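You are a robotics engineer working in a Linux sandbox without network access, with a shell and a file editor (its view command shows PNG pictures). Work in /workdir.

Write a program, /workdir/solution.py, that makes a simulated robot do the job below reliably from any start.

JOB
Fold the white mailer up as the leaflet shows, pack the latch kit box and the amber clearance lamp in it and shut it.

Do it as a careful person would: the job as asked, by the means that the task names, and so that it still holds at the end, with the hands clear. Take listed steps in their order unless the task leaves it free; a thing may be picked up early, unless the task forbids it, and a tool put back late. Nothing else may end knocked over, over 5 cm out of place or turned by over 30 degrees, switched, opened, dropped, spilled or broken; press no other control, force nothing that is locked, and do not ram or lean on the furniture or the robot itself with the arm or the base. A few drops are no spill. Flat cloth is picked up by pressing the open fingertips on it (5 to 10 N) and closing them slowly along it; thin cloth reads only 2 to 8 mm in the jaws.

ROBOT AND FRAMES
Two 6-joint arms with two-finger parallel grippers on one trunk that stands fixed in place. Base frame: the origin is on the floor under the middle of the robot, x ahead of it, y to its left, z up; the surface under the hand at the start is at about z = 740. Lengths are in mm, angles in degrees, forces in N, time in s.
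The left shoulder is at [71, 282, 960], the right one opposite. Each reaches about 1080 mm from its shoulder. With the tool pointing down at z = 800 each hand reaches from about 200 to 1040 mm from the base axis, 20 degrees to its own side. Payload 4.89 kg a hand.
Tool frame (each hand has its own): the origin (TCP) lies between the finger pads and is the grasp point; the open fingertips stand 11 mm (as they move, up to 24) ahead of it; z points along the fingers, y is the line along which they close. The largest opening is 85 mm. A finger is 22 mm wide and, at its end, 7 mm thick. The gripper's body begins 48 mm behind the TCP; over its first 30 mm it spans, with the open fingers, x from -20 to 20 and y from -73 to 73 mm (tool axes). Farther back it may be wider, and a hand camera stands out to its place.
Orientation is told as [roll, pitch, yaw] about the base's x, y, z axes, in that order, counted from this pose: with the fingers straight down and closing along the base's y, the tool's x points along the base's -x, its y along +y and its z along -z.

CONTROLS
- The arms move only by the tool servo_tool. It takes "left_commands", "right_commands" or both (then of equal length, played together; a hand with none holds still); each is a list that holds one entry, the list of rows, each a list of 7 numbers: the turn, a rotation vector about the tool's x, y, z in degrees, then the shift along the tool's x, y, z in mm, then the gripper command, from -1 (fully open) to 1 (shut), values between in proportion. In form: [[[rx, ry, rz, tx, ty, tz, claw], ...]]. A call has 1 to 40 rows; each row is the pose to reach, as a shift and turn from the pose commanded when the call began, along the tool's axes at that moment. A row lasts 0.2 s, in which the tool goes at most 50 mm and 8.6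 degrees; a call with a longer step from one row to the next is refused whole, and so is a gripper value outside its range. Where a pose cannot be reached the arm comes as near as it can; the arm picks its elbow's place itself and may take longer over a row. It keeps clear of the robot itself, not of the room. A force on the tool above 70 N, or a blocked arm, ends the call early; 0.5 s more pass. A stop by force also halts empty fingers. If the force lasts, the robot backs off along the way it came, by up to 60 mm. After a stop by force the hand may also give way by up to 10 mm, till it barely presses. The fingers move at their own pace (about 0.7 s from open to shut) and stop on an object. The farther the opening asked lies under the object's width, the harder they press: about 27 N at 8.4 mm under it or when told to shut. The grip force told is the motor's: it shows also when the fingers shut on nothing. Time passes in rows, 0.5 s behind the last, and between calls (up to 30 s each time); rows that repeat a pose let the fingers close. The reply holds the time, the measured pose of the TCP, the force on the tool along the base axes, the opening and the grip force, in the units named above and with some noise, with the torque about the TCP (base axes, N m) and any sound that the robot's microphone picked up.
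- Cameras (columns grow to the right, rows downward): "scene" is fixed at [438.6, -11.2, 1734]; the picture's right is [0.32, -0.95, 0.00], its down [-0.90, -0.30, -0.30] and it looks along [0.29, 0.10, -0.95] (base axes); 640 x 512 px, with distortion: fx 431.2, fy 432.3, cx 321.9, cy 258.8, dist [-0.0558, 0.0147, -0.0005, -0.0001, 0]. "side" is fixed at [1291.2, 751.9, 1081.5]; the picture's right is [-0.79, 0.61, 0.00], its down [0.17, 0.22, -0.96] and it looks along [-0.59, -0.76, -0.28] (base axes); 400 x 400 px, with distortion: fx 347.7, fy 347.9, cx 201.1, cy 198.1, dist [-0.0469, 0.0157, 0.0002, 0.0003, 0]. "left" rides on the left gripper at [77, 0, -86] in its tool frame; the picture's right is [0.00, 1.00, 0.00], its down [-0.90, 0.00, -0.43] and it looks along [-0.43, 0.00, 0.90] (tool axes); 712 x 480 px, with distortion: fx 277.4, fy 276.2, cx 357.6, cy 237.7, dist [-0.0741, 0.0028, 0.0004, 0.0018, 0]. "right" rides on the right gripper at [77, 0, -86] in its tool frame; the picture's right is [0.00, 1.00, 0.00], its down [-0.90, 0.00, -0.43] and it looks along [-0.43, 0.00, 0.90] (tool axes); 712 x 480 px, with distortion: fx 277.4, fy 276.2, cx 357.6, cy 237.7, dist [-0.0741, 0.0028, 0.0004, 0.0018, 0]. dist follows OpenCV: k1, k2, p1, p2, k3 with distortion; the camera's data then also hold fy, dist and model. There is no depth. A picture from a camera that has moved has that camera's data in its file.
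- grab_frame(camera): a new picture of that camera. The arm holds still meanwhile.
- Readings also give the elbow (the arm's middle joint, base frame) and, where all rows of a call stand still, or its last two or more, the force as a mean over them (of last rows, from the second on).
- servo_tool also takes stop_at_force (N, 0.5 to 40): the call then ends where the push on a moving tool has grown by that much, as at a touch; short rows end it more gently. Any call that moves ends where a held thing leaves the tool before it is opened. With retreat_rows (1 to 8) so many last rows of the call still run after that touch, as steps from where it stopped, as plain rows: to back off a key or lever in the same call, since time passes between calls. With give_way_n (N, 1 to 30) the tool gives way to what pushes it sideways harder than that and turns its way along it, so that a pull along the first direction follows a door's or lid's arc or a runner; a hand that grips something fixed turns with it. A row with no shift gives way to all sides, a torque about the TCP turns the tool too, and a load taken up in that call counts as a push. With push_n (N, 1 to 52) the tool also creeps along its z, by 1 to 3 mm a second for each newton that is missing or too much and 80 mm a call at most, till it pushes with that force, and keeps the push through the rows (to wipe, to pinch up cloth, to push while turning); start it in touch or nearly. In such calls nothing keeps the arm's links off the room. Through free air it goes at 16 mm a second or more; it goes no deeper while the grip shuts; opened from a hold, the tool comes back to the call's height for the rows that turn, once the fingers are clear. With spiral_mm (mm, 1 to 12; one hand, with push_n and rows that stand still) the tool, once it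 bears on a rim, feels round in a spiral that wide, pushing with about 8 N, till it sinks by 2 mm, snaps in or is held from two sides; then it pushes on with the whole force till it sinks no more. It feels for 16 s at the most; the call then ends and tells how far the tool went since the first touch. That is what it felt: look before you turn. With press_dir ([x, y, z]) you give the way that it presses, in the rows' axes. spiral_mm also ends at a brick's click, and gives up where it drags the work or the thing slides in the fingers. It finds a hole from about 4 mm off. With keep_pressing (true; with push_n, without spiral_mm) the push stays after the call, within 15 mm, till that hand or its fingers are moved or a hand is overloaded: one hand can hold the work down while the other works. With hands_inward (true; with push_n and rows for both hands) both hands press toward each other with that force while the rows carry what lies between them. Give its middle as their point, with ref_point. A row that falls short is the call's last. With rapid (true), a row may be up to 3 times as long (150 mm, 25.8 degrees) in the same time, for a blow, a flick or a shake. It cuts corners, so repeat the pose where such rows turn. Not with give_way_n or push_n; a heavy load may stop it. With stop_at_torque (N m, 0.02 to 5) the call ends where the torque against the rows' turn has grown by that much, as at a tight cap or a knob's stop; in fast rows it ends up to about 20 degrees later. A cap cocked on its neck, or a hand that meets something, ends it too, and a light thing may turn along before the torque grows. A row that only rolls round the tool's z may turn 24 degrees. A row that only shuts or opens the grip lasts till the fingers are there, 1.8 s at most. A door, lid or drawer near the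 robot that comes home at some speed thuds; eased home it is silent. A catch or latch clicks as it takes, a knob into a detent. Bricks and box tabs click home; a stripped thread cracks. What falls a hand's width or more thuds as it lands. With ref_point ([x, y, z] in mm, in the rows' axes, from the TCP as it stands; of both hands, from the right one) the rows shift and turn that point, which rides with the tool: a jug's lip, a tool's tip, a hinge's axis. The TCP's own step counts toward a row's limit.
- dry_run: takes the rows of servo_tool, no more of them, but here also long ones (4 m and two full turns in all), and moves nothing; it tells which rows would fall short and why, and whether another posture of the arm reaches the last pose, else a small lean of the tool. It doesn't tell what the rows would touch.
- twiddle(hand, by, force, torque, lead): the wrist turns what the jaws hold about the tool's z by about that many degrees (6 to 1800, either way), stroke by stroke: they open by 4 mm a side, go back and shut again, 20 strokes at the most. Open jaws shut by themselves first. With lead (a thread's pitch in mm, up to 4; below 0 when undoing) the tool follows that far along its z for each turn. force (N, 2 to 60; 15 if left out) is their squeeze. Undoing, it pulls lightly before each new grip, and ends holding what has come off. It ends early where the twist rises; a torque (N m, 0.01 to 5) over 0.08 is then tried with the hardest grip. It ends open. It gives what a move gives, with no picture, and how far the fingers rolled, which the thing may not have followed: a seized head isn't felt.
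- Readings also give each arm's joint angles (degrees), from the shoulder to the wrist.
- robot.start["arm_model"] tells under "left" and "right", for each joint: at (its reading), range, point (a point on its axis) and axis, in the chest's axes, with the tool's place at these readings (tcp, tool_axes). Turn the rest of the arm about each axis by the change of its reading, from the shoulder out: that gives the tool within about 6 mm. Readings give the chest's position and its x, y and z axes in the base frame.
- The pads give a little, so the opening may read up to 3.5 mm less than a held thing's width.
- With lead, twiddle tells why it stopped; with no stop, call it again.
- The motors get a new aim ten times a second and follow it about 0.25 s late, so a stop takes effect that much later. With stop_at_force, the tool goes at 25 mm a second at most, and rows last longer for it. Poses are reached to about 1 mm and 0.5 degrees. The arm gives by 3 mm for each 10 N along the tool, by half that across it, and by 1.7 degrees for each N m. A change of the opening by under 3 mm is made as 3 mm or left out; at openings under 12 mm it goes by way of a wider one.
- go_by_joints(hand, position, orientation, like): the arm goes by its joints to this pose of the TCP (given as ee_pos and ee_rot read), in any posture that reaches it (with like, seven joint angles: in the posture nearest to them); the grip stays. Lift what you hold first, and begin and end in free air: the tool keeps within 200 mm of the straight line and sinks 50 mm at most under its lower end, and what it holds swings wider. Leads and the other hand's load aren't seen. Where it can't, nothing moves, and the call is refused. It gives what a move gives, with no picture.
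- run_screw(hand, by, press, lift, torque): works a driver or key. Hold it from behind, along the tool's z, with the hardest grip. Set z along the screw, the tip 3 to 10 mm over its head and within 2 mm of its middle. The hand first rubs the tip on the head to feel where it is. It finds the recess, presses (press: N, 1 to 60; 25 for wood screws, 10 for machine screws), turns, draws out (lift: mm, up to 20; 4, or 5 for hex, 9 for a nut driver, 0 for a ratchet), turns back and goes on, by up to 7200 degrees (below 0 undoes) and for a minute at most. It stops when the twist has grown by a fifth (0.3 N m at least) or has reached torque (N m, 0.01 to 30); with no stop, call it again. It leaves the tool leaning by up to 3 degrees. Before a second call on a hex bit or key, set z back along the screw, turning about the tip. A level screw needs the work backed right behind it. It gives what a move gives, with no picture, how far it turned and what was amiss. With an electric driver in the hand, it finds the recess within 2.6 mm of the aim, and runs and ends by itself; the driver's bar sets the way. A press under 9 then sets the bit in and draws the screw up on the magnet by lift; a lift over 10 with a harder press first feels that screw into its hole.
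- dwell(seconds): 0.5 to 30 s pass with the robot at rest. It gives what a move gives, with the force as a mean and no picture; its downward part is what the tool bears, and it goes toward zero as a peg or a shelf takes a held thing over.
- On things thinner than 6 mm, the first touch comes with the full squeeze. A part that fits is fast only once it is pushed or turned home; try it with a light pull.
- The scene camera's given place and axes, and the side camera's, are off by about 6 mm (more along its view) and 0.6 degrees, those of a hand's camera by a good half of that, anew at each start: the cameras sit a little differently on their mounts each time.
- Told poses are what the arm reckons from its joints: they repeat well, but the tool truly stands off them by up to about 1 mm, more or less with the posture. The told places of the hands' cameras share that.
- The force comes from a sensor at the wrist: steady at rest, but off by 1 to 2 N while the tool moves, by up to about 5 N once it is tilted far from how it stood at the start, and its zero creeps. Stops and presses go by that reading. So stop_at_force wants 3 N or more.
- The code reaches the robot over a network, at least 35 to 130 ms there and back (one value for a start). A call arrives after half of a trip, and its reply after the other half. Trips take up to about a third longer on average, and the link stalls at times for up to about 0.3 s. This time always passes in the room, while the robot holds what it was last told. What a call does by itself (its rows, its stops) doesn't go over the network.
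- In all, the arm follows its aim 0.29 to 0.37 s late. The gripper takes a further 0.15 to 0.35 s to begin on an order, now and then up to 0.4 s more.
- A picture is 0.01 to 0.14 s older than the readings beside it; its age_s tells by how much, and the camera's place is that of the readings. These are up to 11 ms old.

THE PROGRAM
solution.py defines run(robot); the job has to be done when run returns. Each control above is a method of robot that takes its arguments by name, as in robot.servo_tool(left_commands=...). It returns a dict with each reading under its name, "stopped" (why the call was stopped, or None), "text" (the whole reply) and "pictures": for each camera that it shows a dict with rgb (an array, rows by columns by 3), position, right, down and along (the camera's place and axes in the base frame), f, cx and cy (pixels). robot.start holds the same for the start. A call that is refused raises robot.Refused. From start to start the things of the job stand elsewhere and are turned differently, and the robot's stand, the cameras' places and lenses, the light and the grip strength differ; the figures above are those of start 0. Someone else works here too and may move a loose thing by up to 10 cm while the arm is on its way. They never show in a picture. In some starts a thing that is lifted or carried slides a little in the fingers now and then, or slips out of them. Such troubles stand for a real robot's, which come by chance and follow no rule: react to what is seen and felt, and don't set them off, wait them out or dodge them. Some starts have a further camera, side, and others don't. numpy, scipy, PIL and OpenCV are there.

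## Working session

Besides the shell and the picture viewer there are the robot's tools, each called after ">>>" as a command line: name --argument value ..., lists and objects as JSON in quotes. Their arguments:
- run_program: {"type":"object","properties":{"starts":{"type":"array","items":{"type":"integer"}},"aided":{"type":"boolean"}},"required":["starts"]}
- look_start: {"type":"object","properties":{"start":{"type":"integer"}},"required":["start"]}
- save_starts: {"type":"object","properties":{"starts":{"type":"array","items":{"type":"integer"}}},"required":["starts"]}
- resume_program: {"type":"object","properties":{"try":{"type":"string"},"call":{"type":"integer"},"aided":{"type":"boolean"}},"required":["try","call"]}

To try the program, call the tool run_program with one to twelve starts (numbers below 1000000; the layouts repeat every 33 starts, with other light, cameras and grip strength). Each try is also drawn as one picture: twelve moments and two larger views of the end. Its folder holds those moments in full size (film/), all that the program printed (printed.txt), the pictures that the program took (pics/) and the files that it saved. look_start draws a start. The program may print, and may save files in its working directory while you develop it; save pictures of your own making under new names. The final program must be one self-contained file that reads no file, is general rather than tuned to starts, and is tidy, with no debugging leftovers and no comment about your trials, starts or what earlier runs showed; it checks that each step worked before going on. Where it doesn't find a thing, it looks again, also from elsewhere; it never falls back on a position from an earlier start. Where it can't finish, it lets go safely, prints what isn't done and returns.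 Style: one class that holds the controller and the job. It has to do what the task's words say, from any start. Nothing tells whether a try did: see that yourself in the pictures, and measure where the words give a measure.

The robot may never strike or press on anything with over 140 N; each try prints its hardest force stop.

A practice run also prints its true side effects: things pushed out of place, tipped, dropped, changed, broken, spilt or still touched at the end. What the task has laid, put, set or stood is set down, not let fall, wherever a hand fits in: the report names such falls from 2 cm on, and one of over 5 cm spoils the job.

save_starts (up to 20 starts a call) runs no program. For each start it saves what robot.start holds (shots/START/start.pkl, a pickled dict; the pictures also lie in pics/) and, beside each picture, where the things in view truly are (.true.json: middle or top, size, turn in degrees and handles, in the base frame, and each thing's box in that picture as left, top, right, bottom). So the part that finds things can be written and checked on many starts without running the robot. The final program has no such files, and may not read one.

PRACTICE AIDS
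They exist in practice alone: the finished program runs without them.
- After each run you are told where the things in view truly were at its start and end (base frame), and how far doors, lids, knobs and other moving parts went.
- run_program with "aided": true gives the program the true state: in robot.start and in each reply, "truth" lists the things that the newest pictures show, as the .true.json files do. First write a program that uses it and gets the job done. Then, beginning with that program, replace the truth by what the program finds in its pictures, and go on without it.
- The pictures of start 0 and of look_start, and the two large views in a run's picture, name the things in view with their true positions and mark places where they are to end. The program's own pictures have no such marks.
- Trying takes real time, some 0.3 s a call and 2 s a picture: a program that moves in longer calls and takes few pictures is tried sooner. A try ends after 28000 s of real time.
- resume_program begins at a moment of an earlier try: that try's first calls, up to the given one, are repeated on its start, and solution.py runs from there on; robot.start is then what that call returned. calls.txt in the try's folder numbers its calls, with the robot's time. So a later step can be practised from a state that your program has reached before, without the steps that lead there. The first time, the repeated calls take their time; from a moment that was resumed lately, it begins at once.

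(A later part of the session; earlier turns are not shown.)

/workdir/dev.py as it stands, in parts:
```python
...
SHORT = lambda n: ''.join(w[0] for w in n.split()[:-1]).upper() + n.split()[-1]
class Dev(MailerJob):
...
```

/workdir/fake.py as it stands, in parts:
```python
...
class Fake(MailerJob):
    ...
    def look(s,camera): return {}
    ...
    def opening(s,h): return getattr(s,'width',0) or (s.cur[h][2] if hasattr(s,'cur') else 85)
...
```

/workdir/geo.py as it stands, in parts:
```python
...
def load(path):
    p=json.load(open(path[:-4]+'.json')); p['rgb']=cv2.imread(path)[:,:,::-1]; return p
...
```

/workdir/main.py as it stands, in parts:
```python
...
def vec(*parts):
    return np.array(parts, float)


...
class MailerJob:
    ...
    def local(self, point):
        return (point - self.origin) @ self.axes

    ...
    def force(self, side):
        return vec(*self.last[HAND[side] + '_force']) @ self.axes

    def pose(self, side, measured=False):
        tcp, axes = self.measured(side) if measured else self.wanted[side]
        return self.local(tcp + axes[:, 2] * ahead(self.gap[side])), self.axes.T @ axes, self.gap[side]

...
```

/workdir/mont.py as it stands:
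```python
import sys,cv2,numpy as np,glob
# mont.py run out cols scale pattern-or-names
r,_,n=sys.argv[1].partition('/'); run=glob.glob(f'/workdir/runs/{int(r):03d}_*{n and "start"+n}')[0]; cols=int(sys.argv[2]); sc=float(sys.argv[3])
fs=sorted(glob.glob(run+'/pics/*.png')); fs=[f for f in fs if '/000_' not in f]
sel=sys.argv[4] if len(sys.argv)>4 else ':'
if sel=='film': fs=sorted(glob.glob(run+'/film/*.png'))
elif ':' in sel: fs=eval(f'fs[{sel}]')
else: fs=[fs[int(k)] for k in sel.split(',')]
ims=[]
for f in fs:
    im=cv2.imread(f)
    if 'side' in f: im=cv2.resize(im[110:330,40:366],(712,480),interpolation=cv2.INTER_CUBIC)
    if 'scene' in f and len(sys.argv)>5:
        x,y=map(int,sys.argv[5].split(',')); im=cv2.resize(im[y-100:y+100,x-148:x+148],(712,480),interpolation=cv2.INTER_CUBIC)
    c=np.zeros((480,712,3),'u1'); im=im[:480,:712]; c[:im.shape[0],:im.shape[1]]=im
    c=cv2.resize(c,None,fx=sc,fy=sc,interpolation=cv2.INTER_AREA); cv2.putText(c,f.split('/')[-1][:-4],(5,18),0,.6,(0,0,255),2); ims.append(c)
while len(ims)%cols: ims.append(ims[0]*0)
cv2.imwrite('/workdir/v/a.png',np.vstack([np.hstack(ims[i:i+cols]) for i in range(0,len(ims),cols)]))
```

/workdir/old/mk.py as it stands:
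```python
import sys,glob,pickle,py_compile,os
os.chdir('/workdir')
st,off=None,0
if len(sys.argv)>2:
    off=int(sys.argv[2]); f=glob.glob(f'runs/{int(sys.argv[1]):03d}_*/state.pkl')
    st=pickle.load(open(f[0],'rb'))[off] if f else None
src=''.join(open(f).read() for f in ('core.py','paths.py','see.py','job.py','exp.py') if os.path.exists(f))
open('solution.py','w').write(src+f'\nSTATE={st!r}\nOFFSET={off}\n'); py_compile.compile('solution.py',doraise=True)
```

```bash
cd /workdir && sed -n 498,530p runs/048_start5/calls.txt | cut -c1-200
```

```text
498 930.0 s grab_frame
499 932.2 s servo_tool
500 938.0 s servo_tool
501 942.4 s servo_tool
502 942.4 s grab_frame
503 942.5 s grab_frame
504 942.6 s grab_frame
505 944.0 s servo_tool
506 945.5 s servo_tool
507 946.9 s servo_tool
508 948.5 s servo_tool
509 950.1 s servo_tool
510 952.9 s servo_tool
511 955.2 s servo_tool
512 957.6 s servo_tool
513 959.9 s servo_tool
514 962.0 s servo_tool
515 962.1 s grab_frame
516 962.2 s grab_frame
517 962.3 s grab_frame
518 967.7 s servo_tool
519 970.9 s servo_tool
520 977.2 s servo_tool
521 978.8 s servo_tool
522 980.3 s servo_tool
523 982.5 s servo_tool
524 984.1 s servo_tool
525 986.1 s servo_tool
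526 987.4 s servo_tool
527 989.0 s servo_tool
528 990.6 s servo_tool
529 992.0 s servo_tool
530 993.4 s servo_tool
```

```bash
cd /workdir && cat > x2.py <<'E'

def shut(self):
    self.origin, self.yaw = vec(647.2,-16,740.3), -105.6
    self.show('now')
    print(self.pose(1, True)[0], self.force(1), self.opening(1))
    for n,t in self.T.items(): print(n, self.local(vec(*t['centre'])), t.get('now'), t.get('tilt'), self.local(vec(*t['pivot'])) if 'pivot' in t else '')
    return True
def show(self, tag):
    self.T = {}
    for cam in ('side', 'left', 'right', 'scene'):
        try: self.look(cam)
        except self.robot.Refused: pass
    print(tag, self.pose(-1)[0], self.pose(-1, True)[0], self.force(-1), round(self.opening(-1),1), {SHORT(n): t['now'] for n, t in self.T.items() if n in ('lid','tuck flap','back wall','front wall','left wing','right wing')}, self.T.get('white mailer',{}).get('tilt'))
Dev.shut, Dev.show = shut, show
E
python3 mk.py 48/5 "shut" to="shut" look tries=1 x=x2.py
```

```text
resume 048_start5 498 shut the lid
```

>>> resume_program --try "048_start5" --call 519 --aided true

```text
start 5: the program crashed; ended at 971 s after 4 calls; force stops 0; side effects: ml box flap is still touched; ml box right side is still touched; ml box right roll is still touched; picture: runs/050_start5/film.png
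truly, at the start (base frame, mm): white mailer middle [750.0, 62.0, 741.0], turned -152.0 degrees; latch kit box middle [987.0, 317.0, 749.0], turned -139.0 degrees; white mailer inside top [752.0, 58.0, 743.0], turned -152.0 degrees; amber clearance lamp middle [558.0, -171.0, 749.0], turned -153.0 degrees; white mailer right lid wing middle [736.0, -137.0, 741.0], turned to 0.0 degrees (shut 90.0, open 0.0); white mailer right back ear middle [689.0, -66.0, 741.0], turned to 0.0 degrees (shut 90.0, open 0.0); white mailer right inner wall middle [578.0, -29.0, 741.0], turned to 0.0 degrees (shut 90.0, open 0.0); white mailer right wall top middle [608.0, -13.0, 741.0], turned to 0.0 degrees (shut 90.0, open 0.0); white mailer right outer wall middle [639.0, 3.0, 741.0], turned to -0.0 degrees (shut 90.0, open 0.0); white mailer lid middle [829.0, -88.0, 741.0], turned to -0.0 degrees (shut 90.0, open 0.0); white mailer back wall middle [790.0, -14.0, 741.0], turned to -0.0 degrees (shut 90.0, open 0.0); white mailer tuck flap middle [867.0, -159.0, 741.0], turned to -0.0 degrees (shut 90.0, open 0.0); brown bullet plug middle [656.0, -372.0, 746.0], turned 45.0 degrees; white mailer right front ear middle [610.0, 83.0, 741.0], turned to -0.0 degrees (shut 90.0, open 0.0); white mailer front wall middle [710.0, 137.0, 741.0], turned to 0.0 degrees (shut 90.0, open 0.0); white mailer left front ear middle [811.0, 190.0, 741.0], turned to -0.0 degrees (shut 90.0, open 0.0)
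truly, at the end (base frame, mm): white mailer middle [648.0, -16.0, 741.0], turned -106.0 degrees; latch kit box middle [662.0, 22.0, 752.0], turned 164.0 degrees; white mailer inside top [652.0, -17.0, 743.0], turned -106.0 degrees; amber clearance lamp middle [645.0, -39.0, 752.0], turned 164.0 degrees; white mailer right wall top middle [624.0, -102.0, 804.0], turned to 93.1 degrees (shut 90.0, open 0.0); white mailer tuck flap middle [675.0, -24.0, 902.0], turned to 104.5 degrees (shut 90.0, open 0.0); white mailer right outer wall middle [623.0, -106.0, 773.0], turned to 90.4 degrees (shut 90.0, open 0.0); white mailer right inner wall middle [625.0, -99.0, 773.0], turned to 86.2 degrees (shut 90.0, open 0.0); white mailer lid middle [701.0, -31.0, 857.0], turned to -0.2 degrees (shut 90.0, open 0.0); white mailer right lid wing middle [657.0, -102.0, 857.0], turned to 93.6 degrees (shut 90.0, open 0.0); white mailer left lid wing middle [700.0, 53.0, 857.0], turned to 94.0 degrees (shut 90.0, open 0.0); white mailer front wall middle [595.0, -2.0, 773.0], turned to 89.7 degrees (shut 90.0, open 0.0); white mailer back wall middle [700.0, -31.0, 773.0], turned to 89.5 degrees (shut 90.0, open 0.0); white mailer left wall top middle [672.0, 71.0, 804.0], turned to 92.8 degrees (shut 90.0, open 0.0); white mailer left inner wall middle [671.0, 67.0, 773.0], turned to 86.5 degrees (shut 90.0, open 0.0); white mailer left outer wall middle [673.0, 74.0, 773.0], turned to 89.6 degrees (shut 90.0, open 0.0)
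truly, parts that move: white mailer right lid wing turns from 90 (shut) to 0 (open) degrees: 0 at the start, 0 to 93.6 on the way, 93.6 at the end; white mailer right back ear turns from 90 (shut) to 0 (open) degrees: 0 at the start, 0 to 0 on the way, 0 at the end; white mailer right inner wall turns from 90 (shut) to 0 (open) degrees: 0 at the start, 0 to 86.2 on the way, 86.2 at the end; white mailer right wall top turns from 90 (shut) to 0 (open) degrees: 0 at the start, 0 to 93.3 on the way, 93.1 at the end; white mailer right outer wall turns from 90 (shut) to 0 (open) degrees: -0 at the start, -0 to 90.4 on the way, 90.4 at the end; white mailer lid turns from 90 (shut) to 0 (open) degrees: -0 at the start, -5.8 to -0 on the way, -0.2 at the end; white mailer back wall turns from 90 (shut) to 0 (open) degrees: -0 at the start, -0 to 89.5 on the way, 89.5 at the end; white mailer tuck flap turns from 90 (shut) to 0 (open) degrees: -0 at the start, -0 to 104.5 on the way, 104.5 at the end

Traceback (most recent call last):
  File "solution.py", line 1272, in run
    try: Dev(robot).run()
         ~~~~~~~~~~~~~~^^
  File "solution.py", line 1151, in run
    super().run()
    ~~~~~~~~~~~^^
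  File "solution.py", line 1121, in run
    if not any(self.attempt(*step) for _ in range(4)):
           ~~~^^^^^^^^^^^^^^^^^^^^^^^^^^^^^^^^^^^^^^^
  File "solution.py", line 1121, in <genexpr>
    if not any(self.attempt(*step) for _ in range(4)):
               ~~~~~~~~~~~~^^^^^^^
  File "solution.py", line 1157, in attempt
    ok = super().attempt(step, *a)
  File "solution.py", line 1115, in attempt
    return self.safely(step, *arguments)
           ~~~~~~~~~~~^^^^^^^^^^^^^^^^^^
  File "solution.py", line 1102, in safely
    return step(*arguments)
  File "solution.py", line 1282, in shut
    for n,t in self.T.items(): print(n, self.local(vec(*t['centre'])), t.get('now'), t.get('tilt'), self.local(vec(*t['pivot'])) if 'pivot' in t else '')
                                                        ~^^^^^^^^^^
KeyError: 'centre'
```

```bash
cd /workdir && cat runs/050_start5/dev.txt | cut -c1-250; python3 mont.py 50 2 1 -4: 
```

```text
== shut the lid #498 t=971
now [-188.4  -62.7  149.8] [-15.7  62.9 154.2] [-0.4 -0.3  4.2] 71.0 {'Tflap': 104.5, 'lid': -0.2, 'Rwing': 93.6, 'Lwing': 94.0, 'Fwall': 89.7, 'Bwall': 89.5} 0
[ 99.1 -15.7  60.9] [ 5.4 -2.2 26.6] 49.6
white mailer [-0.2  0.8  0.7] None 0 
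latch kit box [-40.6   4.   11.7] None 0 
```

View /workdir/v/a.png

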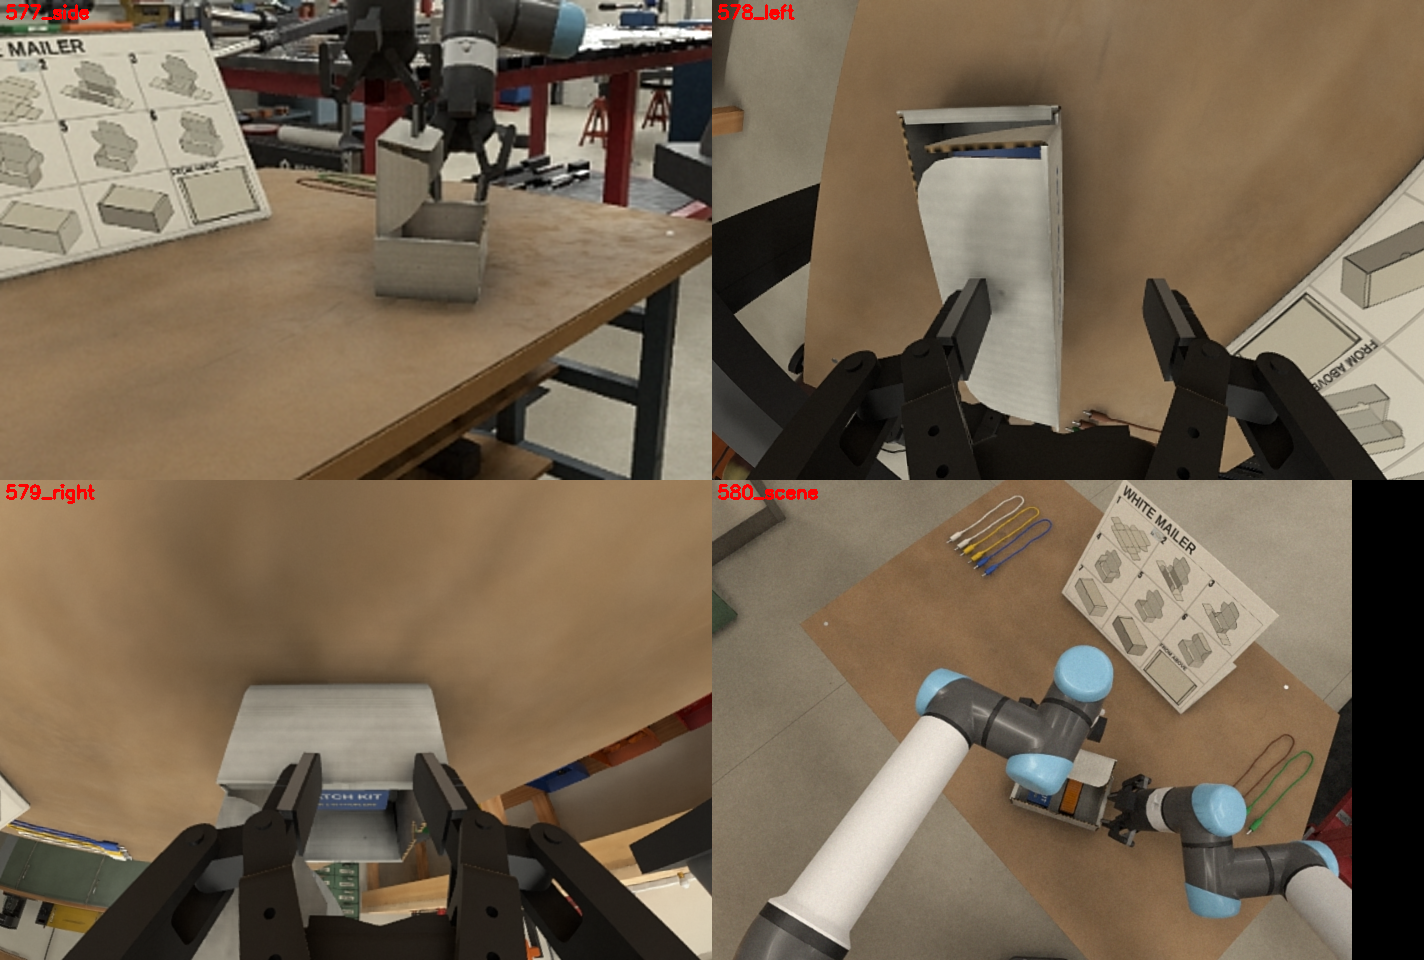

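```bash
cd /workdir && cat fake.py | head -90; grep -n -i "force" runs/048_start16/printed.txt | head; sed -n 150,165p runs/048_start16/calls.txt
```

```text
"""Dry check: python3 fake.py layout [x y yaw] [from=prefix] [to=prefix] [-p panels] [-v]"""
import sys,pickle, model as M, numpy as np
from scipy.spatial import cKDTree
from kin import ARM
from geo import start,truth
exec(open('/workdir/main.py').read())
np.set_printoptions(precision=0,suppress=True,linewidth=200)
LEAF=pickle.load(open('/workdir/leaf.pkl','rb'))
class FR:
    Refused=ValueError
    def dwell(s,seconds): s.job.n+=seconds*5; return s.job.last
class Fake(MailerJob):
    def __init__(s,i,goal,panels=False,verbose=False,quiet=False):
        r=FR(); r.start=dict(start(i)); r.job=s; r.servo_tool=s.servo; r.dry_run=s.dry; MailerJob.__init__(s,r)
        T=truth(i); s.G=vec(*goal[:2],740),goal[2]; s.panels,s.verbose,s.quiet=panels,verbose,quiet
        s.true=vec(*T['white mailer']['centre'][:2],740),T['white mailer']['yaw']
        s.things={k:[vec(*T[k]['centre'][:2],740),T[k]['yaw']] for k in THINGS}
        s.q={h:np.array(r.start[HAND[h]+'_joint angles'])[[0,1,3,4,5,6]] if len(r.start[HAND[h]+'_joint angles'])==7 else None for h in HAND}
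        s.cur={h:(*s.wanted[h],85.) for h in HAND}; s.ign=set(); s.tag=None; s.n=0; s.all={}; s.reset()
        a,b=LEAF[i]; u=unit(b-a); d=vec(u[1],-u[0]); s.leaf=cKDTree([vec(*(a+(b-a)*p+d*151*q),740+256*q) for p in np.linspace(0,1,50) for q in np.linspace(0,1,36)])
    def reset(s): s.w={}; s.Q={h:[] for h in HAND}; s.call=0
    def flush(s):
        if s.tag and not s.quiet and (s.w or s.verbose):
            print(s.tag+':',' '.join(f'{k}:{d:.0f}@{i}' for k,(d,i) in s.w.items()))
            for h,Q in s.Q.items():
                if Q and s.verbose: Q=np.array(Q); print('     ',h,Q.min(0).round(),Q.max(0).round())
        for k,(d,i) in s.w.items():
            if d<s.all.get(k,(999,))[0]: s.all[k]=(round(d),s.tag)
        s.reset()
    def _step(s,what): s.flush(); s.tag=s.what=what; s.ign=set()
    def _now(s,tag,ign=''): s.flush(); s.tag=s.what+'/'+tag; s.ign=set(ign.split())
    def _log(s,tag,*a):
        if tag=='dragged': s.true=s.G
        if tag=='on top': s.things[KIT][0]=s.origin+s.axes@vec(-42,4,0)
    def _note(s,*a): pass
    _seen=_reply=_note
    def _trouble(s): import traceback; traceback.print_exc()
    def look(s,camera): return {}
    def measured(s,h): return s.cur[h][:2] if hasattr(s,'cur') else MailerJob.measured(s,h)
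    def opening(s,h): return getattr(s,'width',0) or (s.cur[h][2] if hasattr(s,'cur') else 85)
    def press(s,h,n,way=-Z,**k): s.shift(h,way*(1 if way[2] else 5.5)); s.n+=20; s.clicks+=2; return True
    def feel_to(s,h,tip,*a,**k): s.move(h,(tip+(5*Z if k else 0),),step=5)
    def survey(s): s.stand(CLEAR); s.origin,s.yaw=s.true
    def choose_place(s): s.stand(CLEAR); s.stand(LOOKOUTS); s.survey(); s.goal=s.G; return True
    def fit(s,*a,**k): return True
    search=fit
    def locate(s,*a,**k): return [{}]*3
    def check(s,name,expected,*a,**k):
        s.folds[name]=expected
        if 'peek' in sys.argv:
            for h in HAND:
                if not s.holding or h!=s.holding[0]: s.work(h,PEEK); s.withdraw(h)
        return True
    def spot(s,view,thing,*a,**k):
        if s.carrying: return s.pose(THINGS[thing]['side'])[0]*(1,1,0),Y
        p,y=s.things[thing]; return s.local(p)*(1,1,0),vec(cos(y-s.yaw),sin(y-s.yaw),0)
    def pick(s,thing,seen):
        s.width=THINGS[thing]['width']; s.skip=thing; r=MailerJob.pick(s,thing,seen); s.width=0
        if not r and not s.quiet: print('   unhandy',thing,s.pose(THINGS[thing]['side'])[1][:,2]*100)
        return r
    def set_down(s,thing,*a):
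        MailerJob.set_down(s,thing,*a); tip,axes,_=s.pose(THINGS[thing]['side']); d=s.axes@np.cross(axes[:,1],Z)
        s.things[thing]=[s.origin+s.axes@(tip*(1,1,0)),np.degrees(np.arctan2(d[1],d[0]))]
    def low_(s,k,d,lim):
        if d<lim and d<s.w.get(k,(999,))[0]: s.w[k]=(d,f'{s.call}.{s.row_}')
    def target(s,h,r): p0,R0=s.sent[h]; return p0+R0@r[3:6],R0@Rotation.from_rotvec(r[:3],degrees=True).as_matrix(),(1-r[6])*42.5
    def dry(s,**k):
        bad=False
        for h in HAND:
            q=s.q[h]
            for r in k.get(HAND[h]+'_commands',[[]])[0]:
                q,e=ARM[HAND[h]].ik(*s.target(h,r)[:2],q); bad|=e>1 or q[2]<12 or abs(q[5])>175
        return {'text':'would fall short' if bad else ''}
    def servo(s,**k):
        s.call+=1; rows={h:k[HAND[h]+'_commands'][0] for h in HAND if HAND[h]+'_commands' in k}
        N=len(list(rows.values())[0]); s.n+=N+3; now=s.cur
        for i in range(N):
            s.row_=i
            for h in rows:
                r=rows[h][i]; prev=rows[h][i-1] if i else [0]*7
                st=np.linalg.norm(np.subtract(r[3:6],prev[3:6])); s.low_('STEP',50-st,0)
                now[h]=s.target(h,r); n=HAND[h][0]
                s.q[h],e=ARM[HAND[h]].ik(*now[h][:2],s.q[h]); q=s.q[h]; s.Q[h].append(q); s.low_(n+'.REACH',-e,-1)
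                s.low_(n+'.elbow',q[2],25); s.low_(n+'.j6',175-abs(q[5]),10); s.low_(n+'.j5',min(abs(q[4]),180-abs(q[4])),20)
            if i and all(rows[h][i]==rows[h][i-1] for h in rows): continue
            G={}; C={h:M.caps(HAND[h],s.q[h]) for h in HAND}
            for h in HAND:
                p,R,g=now[h]; n=HAND[h][0]; G[h]=np.vstack(list(M.grip(g).values()))[::6]@R.T+p+R[:,2]*ahead(g)
                if h not in rows: continue
                if s.panels:
1:Trouble: stopped in row 8 (left hand): the force on the tool passed its limit at 70 N (the readings are from a
150 272.7 s servo_tool
151 274.4 s servo_tool
152 275.8 s servo_tool
153 276.8 s servo_tool
154 278.2 s servo_tool
155 280.3 s servo_tool
156 281.7 s servo_tool
157 283.1 s servo_tool
158 284.5 s servo_tool
159 286.1 s servo_tool
160 287.6 s servo_tool
161 288.9 s servo_tool
162 290.4 s servo_tool
163 292.5 s servo_tool
164 294.3 s servo_tool
165 297.7 s servo_tool
```

```bash
cd /workdir && python3 fake.py 16 615 23 -105 -p 2>&1 | cut -c1-200 | head -30; python3 mont.py 48/16 4 0.55 film
```

```text
lay the blank ready: l.pad-lout:0@6.0 r.pad-rbe:1@6.0 l.pad-front:0@6.12 r.pad-rwing:1@6.0 l.pad-lfe:4@6.0 r.pad-back:6@6.0 l.pad-rfe:0@6.20 l.pad-rout:0@6.20 l.pad-rtop:1@6.25 l.pad-rin:1@6.25
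raise the back wall: r.pad-back:0@4.0
raise the back wall/back 1: l.armlow:32@12.0
raise the back wall/back 2: r.block-table:6@1.21
bend the front wall/front 1: GRIPPERS:23@8.11
raise the front wall: l.pad-lin:0@5.0
fold the right back ear/ear: r.pad-rout:4@2.6
fold the right front ear/ear: r.pad-rout:5@2.7
fold the left back ear: r.pad-rout:0@5.0
fold the left back ear/ear: l.pad-lout:4@2.6
fold the left front ear/ear: l.pad-lout:5@2.7
square the front wall/nudge: l.pad-lfe:2@2.0
square the back wall/nudge: l.link-lwing:0@1.15 l.pad-lid:0@1.16 l.pad-lbe:0@1.16 l.pad-lwing:0@1.16 l.body-lwing:0@1.16 l.link-lid:4@2.0
lock the left wall: l.pad-lin:0@3.4 l.link-lin:0@6.3 l.pad-ltop:0@6.5 l.pad-lout:0@6.5 l.link-table:1@6.5 l.pad-lfe:0@11.7 l.link-lfe:3@12.0
bend the right wall: l.pad-lout:2@5.0 l.pad-ltop:2@5.0 l.pad-lfe:5@5.0 l.pad-lin:5@5.0
lock the right wall: r.pad-rin:0@3.4 r.link-rin:0@6.3 r.pad-rtop:0@6.5 r.pad-rout:0@6.5 r.link-table:1@6.5 r.pad-rfe:0@11.7 r.link-rfe:3@12.0
pack the latch kit box: l.link-lin:5@12.0 r.pad-rout:2@19.0 r.pad-rtop:2@19.0 r.pad-rfe:5@19.0 r.pad-rin:5@19.0
pack the amber clearance lamp: r.link-rtop:4@11.0 r.link-rin:4@11.0
fold the right wing: l.pad-lout:2@4.0 l.pad-ltop:2@4.0 l.pad-lfe:5@4.0 l.pad-lin:5@4.0
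fold the left wing: r.pad-rout:2@5.0 r.pad-rtop:2@5.0 r.pad-rfe:5@5.0 r.pad-rin:5@5.0
shut the lid: r.pad-rout:2@5.0 r.pad-rtop:2@5.0 r.pad-rfe:5@5.0 r.pad-rin:5@5.0
shut the lid/shut: GRIPPERS:17@3.18 l.pad-front:0@5.0
['16', '615', '23', '-105'] seconds 756 
```

View /workdir/v/a.png

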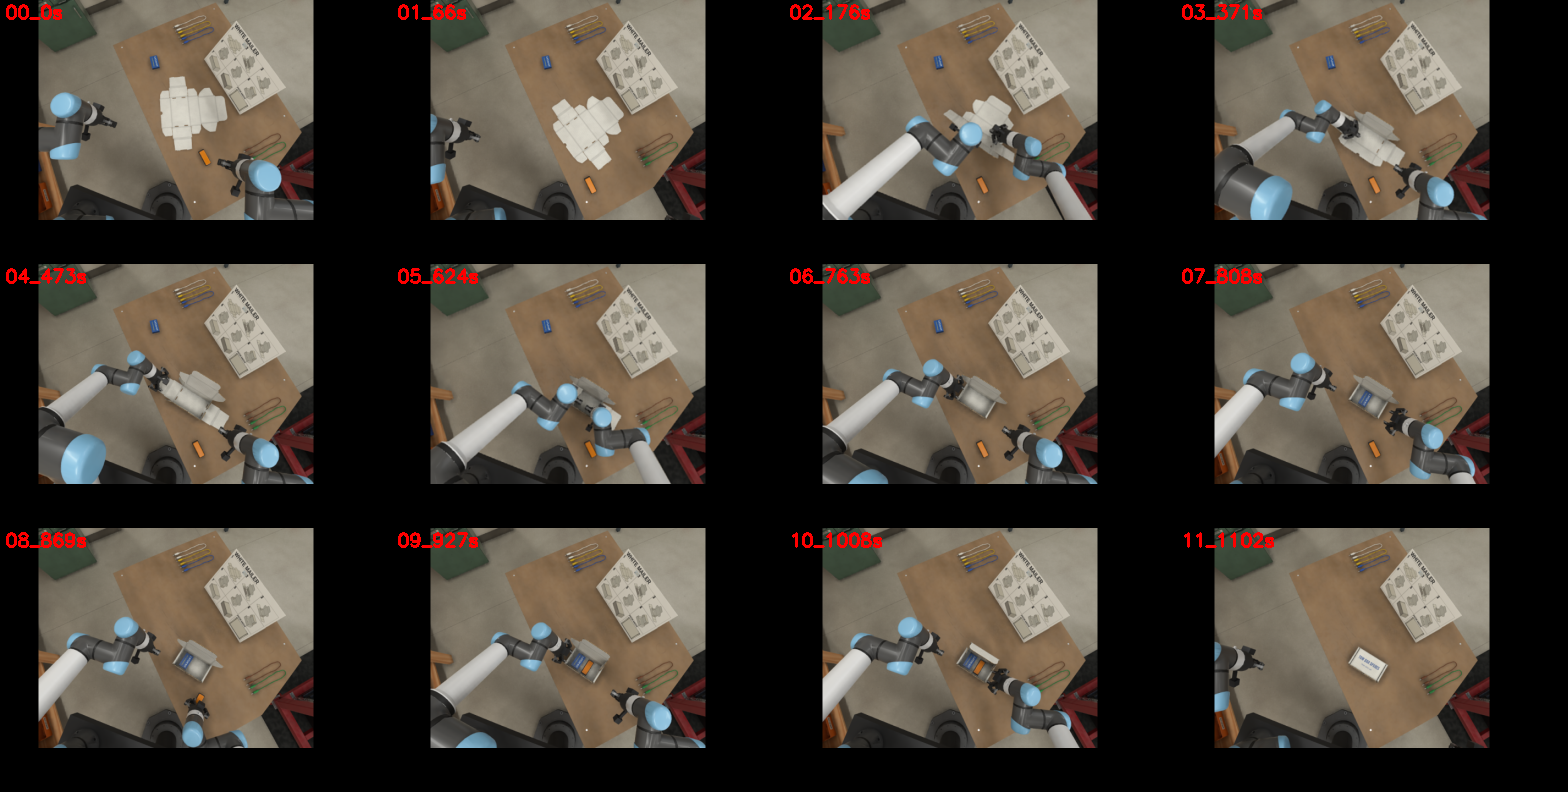

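```bash
cd /workdir && python3 - <<'E'
import pickle
for s in (3,4,5,8,7,16,20,23,30):
    L=pickle.load(open(f'/workdir/runs/048_start{s}/log.pkl','rb'))
    F=[e for e in L if e['kind']=='fit']
    k=[i for i,e in enumerate(F) if e['folds']['right inner wall']>5][0]
    print(s,[(e['angles'].get('right outer wall'),e['angles'].get('right inner wall'),e['angles'].get('right wall top')) for e in F[k-3:k+1]], F[k-1]['views'])
E
grep -h -A0 -E "^   held l \[-9[5-9]" runs/048_start{3,4,5,8,7,16,20,23,30}/dev.txt | cut -c1-60 | awk 'NR%2==1'
```

```text
3 [(-0.0, -0.0, 0.4), (None, None, None), (None, None, None), (None, 21.6, None)] [(81, 'left'), (82, 'right'), (83, 'scene')]
4 [(-0.0, -0.0, 0.5), (None, -0.0, None), (None, None, None), (None, 21.5, None)] [(82, 'left'), (83, 'right'), (84, 'scene')]
5 [(-0.0, -0.1, 0.4), (None, -0.1, None), (None, None, None), (None, 21.4, None)] [(81, 'left'), (82, 'right'), (83, 'scene')]
8 [(-0.0, -0.0, 0.6), (None, -0.0, None), (None, None, None), (None, 18.4, None)] [(82, 'left'), (83, 'right'), (84, 'scene')]
7 [(-0.0, -0.0, 0.5), (None, None, None), (None, None, None), (None, 8.6, None)] [(80, 'left'), (81, 'right'), (82, 'scene')]
16 [(-0.0, -0.1, 0.5), (None, -0.1, None), (None, None, None), (None, 5.9, None)] [(89, 'left'), (90, 'right'), (91, 'scene')]
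20 [(-0.0, -0.0, 0.5), (None, None, None), (None, None, None), (None, 10.0, None)] [(83, 'left'), (84, 'right'), (85, 'scene')]
23 [(-0.0, -0.1, 0.5), (None, -0.1, None), (None, -0.1, None), (None, 4.4, None)] [(83, 'left'), (84, 'right'), (85, 'scene')]
30 [(-0.0, -0.0, 0.6), (None, -0.0, None), (None, -0.0, None), (None, 7.5, None)] [(81, 'left'), (82, 'right'), (83, 'scene')]
   held l [-97.3 -14.2  62.7] F[-0.8 -5.7 25.1] g51.3 
   held l [-97.7 -11.9  61.8] F[-1.2 -4.1 25.1] g51.9 
   held l [-97.6 -12.9  62.9] F[-0.5 -4.1 24.3] g50.8 
   held l [-97.6 -13.4  63.1] F[ 0.6 -3.6 23.9] g50.8 
   held l [-97.2 -12.7  62.1] F[-0.7 -2.4 21.3] g50.9 
   held l [-98.3 -13.   61.6] F[-0.3 -2.1 20.8] g49.6 
   held l [-97.8 -13.7  62.6] F[ 0.6 -2.8 22.6] g50.8 
   held l [-97.5 -13.5  63. ] F[ 0.6 -2.9 23.3] g50.8 
   held l [-97.3 -14.2  62.8] F[-1.7 -4.3 21.2] g51.6 
   held l [-97.8 -14.3  61.5] F[-3.8 -5.3 20.7] g52.1 
   held l [-97.1 -13.1  62.7] F[-1.5 -3.7 22.6] g51.1 
   held l [-96.8 -12.7  62.9] F[-0.7 -3.4 22.7] g51.1 
   held l [-97.4 -13.9  63.4] F[-0.2 -2.2 22.5] g51.6 
   held l [-96.9 -13.7  63.4] F[ 1.5 -3.1 23.3] g52.1 
   held l [-97.3 -13.9  63.7] F[ 0.1 -1.3 22.8] g52.1 
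   held l [-97.6 -13.5  63.5] F[ 0.8  0.2 22.5] g52.1 
   held l [-97.4 -13.9  62.1] F[ 0.2 -3.  20.9] g51.5 
   held l [-97.2 -13.5  62.1] F[ 0.6 -2.7 20.8] g50.9 
```

```bash
cd /workdir && for s in 7 23; do awk '/== bend the right wall/,/== pack the latch/' runs/048_start$s/dev.txt | cut -c1-200; done; python3 mont.py 48/23 3 0.75 80:89
```

```text
== bend the right wall #275 t=511
   !! stopped in row 3 (right hand): the held thing left the tool; the commanded pose is now the measured one
   held l [-97.3 -14.2  62.8] F[-1.7 -4.3 21.2] g51.6 
   fit [653.1   6.2] -105.5 moved [-1.6  0.8  0.2] n 565/10 sd 0.28 ERR [-2.1  0.4] 0.4
   edge 3.3 0.1
   edge l [-96.1 -13.8  63. ] F[-2.3 -1.3 20.5] g51.3 r [234.4  -0.7   1. ] F[9.4 1.2 0.9] g0.0 
   arc l [-96.2 -13.8  62.9] F[-2.4 -1.5 20.4] g51.3 r [199.3  -0.5  55.3] F[2.5 0.8 1.7] g0.0 
   scan right inner wall: 20.0 lead 50 true 8.6 RIwall=9/23
== lock the right wall #306 t=552
   under l [-96.2 -14.8  62.9] F[-2.3 -1.  20. ] g51.3 r [206.1 -20.5   6.5] F[-1.8 -0.6  0.7] g0.0 
   over l [-96.4 -14.7  62.8] F[-3.  -1.1 20.1] g51.3 r [120.6 -21.  112.4] F[-1.3  0.1  0.4] g0.0 
   outer l [-97.2 -14.6  62.7] F[-4.7 -0.8 19.5] g51.3 r [ 98.6 -20.4  55.3] F[-0.3  0.6  0. ] g0.0 
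   top l [-96.1 -14.6  62.7] F[-2.7 -0.5 19.5] g51.3 r [ 78.3 -20.5  70.5] F[3.4 0.2 3.6] g0.0 
   open l [-96.1 -14.6  62.7] F[-2.5 -0.8 19.7] g51.3 r [ 77.  -20.4  70.7] F[ 0.2 -0.1  2.2] g62.1 
   down l [-96.1 -14.6  62.6] F[-2.5 -0.6 19.4] g51.3 r [ 81.9 -20.5  25.3] F[-1.5  1.1  2. ] g27.3 
   shut l [-96.7 -14.4  62.5] F[-4.  -0.3 19.2] g51.3 r [ 90.6 -20.5  30. ] F[ 1.7 -0.5 -2.1] g9.2 
   home l [-96.  -14.5  62.5] F[-2.6  1.2 17.6] g51.3 r [ 84.6 -20.5  66.5] F[ 2.6 -3.2 36.5] g0.0 
   down l [-96.1 -14.4  62.5] F[-2.2 -0.3 18.9] g51.3 r [ 82.3 -20.8  25.4] F[0.9 1.1 2.7] g27.3 
   shut l [-96.8 -14.2  62.4] F[-4.5 -0.1 18.6] g51.3 r [ 90.1 -20.5  30.1] F[ 2.7  0.1 -1.2] g9.2 
   home l [-96.2 -14.4  62.4] F[-3.1  2.1 16.9] g51.3 r [ 84.6 -20.1  66.6] F[ 3.6 -5.2 39.1] g0.0 
   down l [-96.2 -14.2  62.4] F[-3.1  0.  19. ] g51.3 r [ 82.  -20.8  25.6] F[0.9 0.8 1. ] g27.5 
   shut l [-97.5 -13.9  62.1] F[-6.4 -0.2 18.6] g51.3 r [ 90.1 -20.7  29.9] F[ 0.8  1.7 -3.7] g9.2 
   ** heard: click, click
   home l [-96.1 -14.1  62.5] F[-2.9  2.1 17.1] g51.3 r [ 84.7 -20.6  64. ] F[ 1.8 -4.3 23.9] g0.0 
   scan right outer wall: 87.0 lead 31 true None 
== pack the latch kit box #372 t=672
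== bend the right wall #307 t=595
   !! stopped in row 3 (right hand): the held thing left the tool; the commanded pose is now the measured one
   held l [-97.3 -13.9  63.7] F[ 0.1 -1.3 22.8] g52.1 
   fit [663.3  21.9] -103.8 moved [-1.   0.7  0.1] n 495/9 sd 0.30 ERR [-2.2  0.4] 0.2
   edge 4.9 0.5
   edge l [-96.5 -13.9  63.7] F[-0.6 -0.6 22.1] g51.6 r [234.9  -0.4   1.5] F[9.7 0.2 1.2] g0.0 
   arc l [-96.5 -13.9  63.7] F[-0.9 -0.1 22.1] g51.6 r [200.   -0.5  56.3] F[ 3.8 -0.3  2.1] g0.0 
   fit [663.9  22.6] -104.0 moved [-0.9  0.5 -0.1] n 448/7 sd 0.30 ERR [-1.5 -0.1] -0.1
   scan right inner wall: 20.0 lead 23 true 4.4 RFear=86/83 RIwall=4/23
== lock the right wall #338 t=640
   under l [-96.4 -14.6  63.6] F[-0.5  0.1 21.9] g51.6 r [206.1 -20.4   7.1] F[ 1.9  1.  -0.1] g0.0 
   over l [-96.8 -14.3  63.6] F[-2.  -0.2 21.6] g52.1 r [120.3 -20.2 112.9] F[ 1.8  1.  -0.4] g0.0 
   outer l [-96.9 -14.1  63.4] F[-2.4  0.3 20.8] g52.1 r [ 98.  -20.3  55.2] F[ 2.7  1.2 -0.5] g0.0 
   top l [-98.7 -13.6  63.6] F[-6.9  0.4 20.6] g52.1 r [ 78.  -19.4  70.2] F[1.8 0.1 4. ] g0.0 
   open l [-98.6 -13.4  63.6] F[-6.8  0.3 20.5] g52.1 r [ 75.9 -20.   70.3] F[0.4 0.2 1.7] g62.9 
   down l [-98.3 -13.5  63.6] F[-6.1  0.4 20.4] g52.1 r [ 81.2 -19.8  26.2] F[-1.5  0.7  3.1] g27.5 
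   shut l [-96.7 -13.7  63.4] F[-1.8  0.7 20.5] g52.1 r [ 90.4 -20.5  30.4] F[ 2.5  0.5 -1.2] g9.2 
   ** heard: click, click
   home l [-96.3 -13.8  63.4] F[-1.3  1.9 19.1] g52.1 r [ 84.4 -19.9  64.6] F[ 0.5 -5.2 23.5] g0.0 
   scan right outer wall: 89.5 lead 6 true None Rwing=1/4
== pack the latch kit box #367 t=699
```

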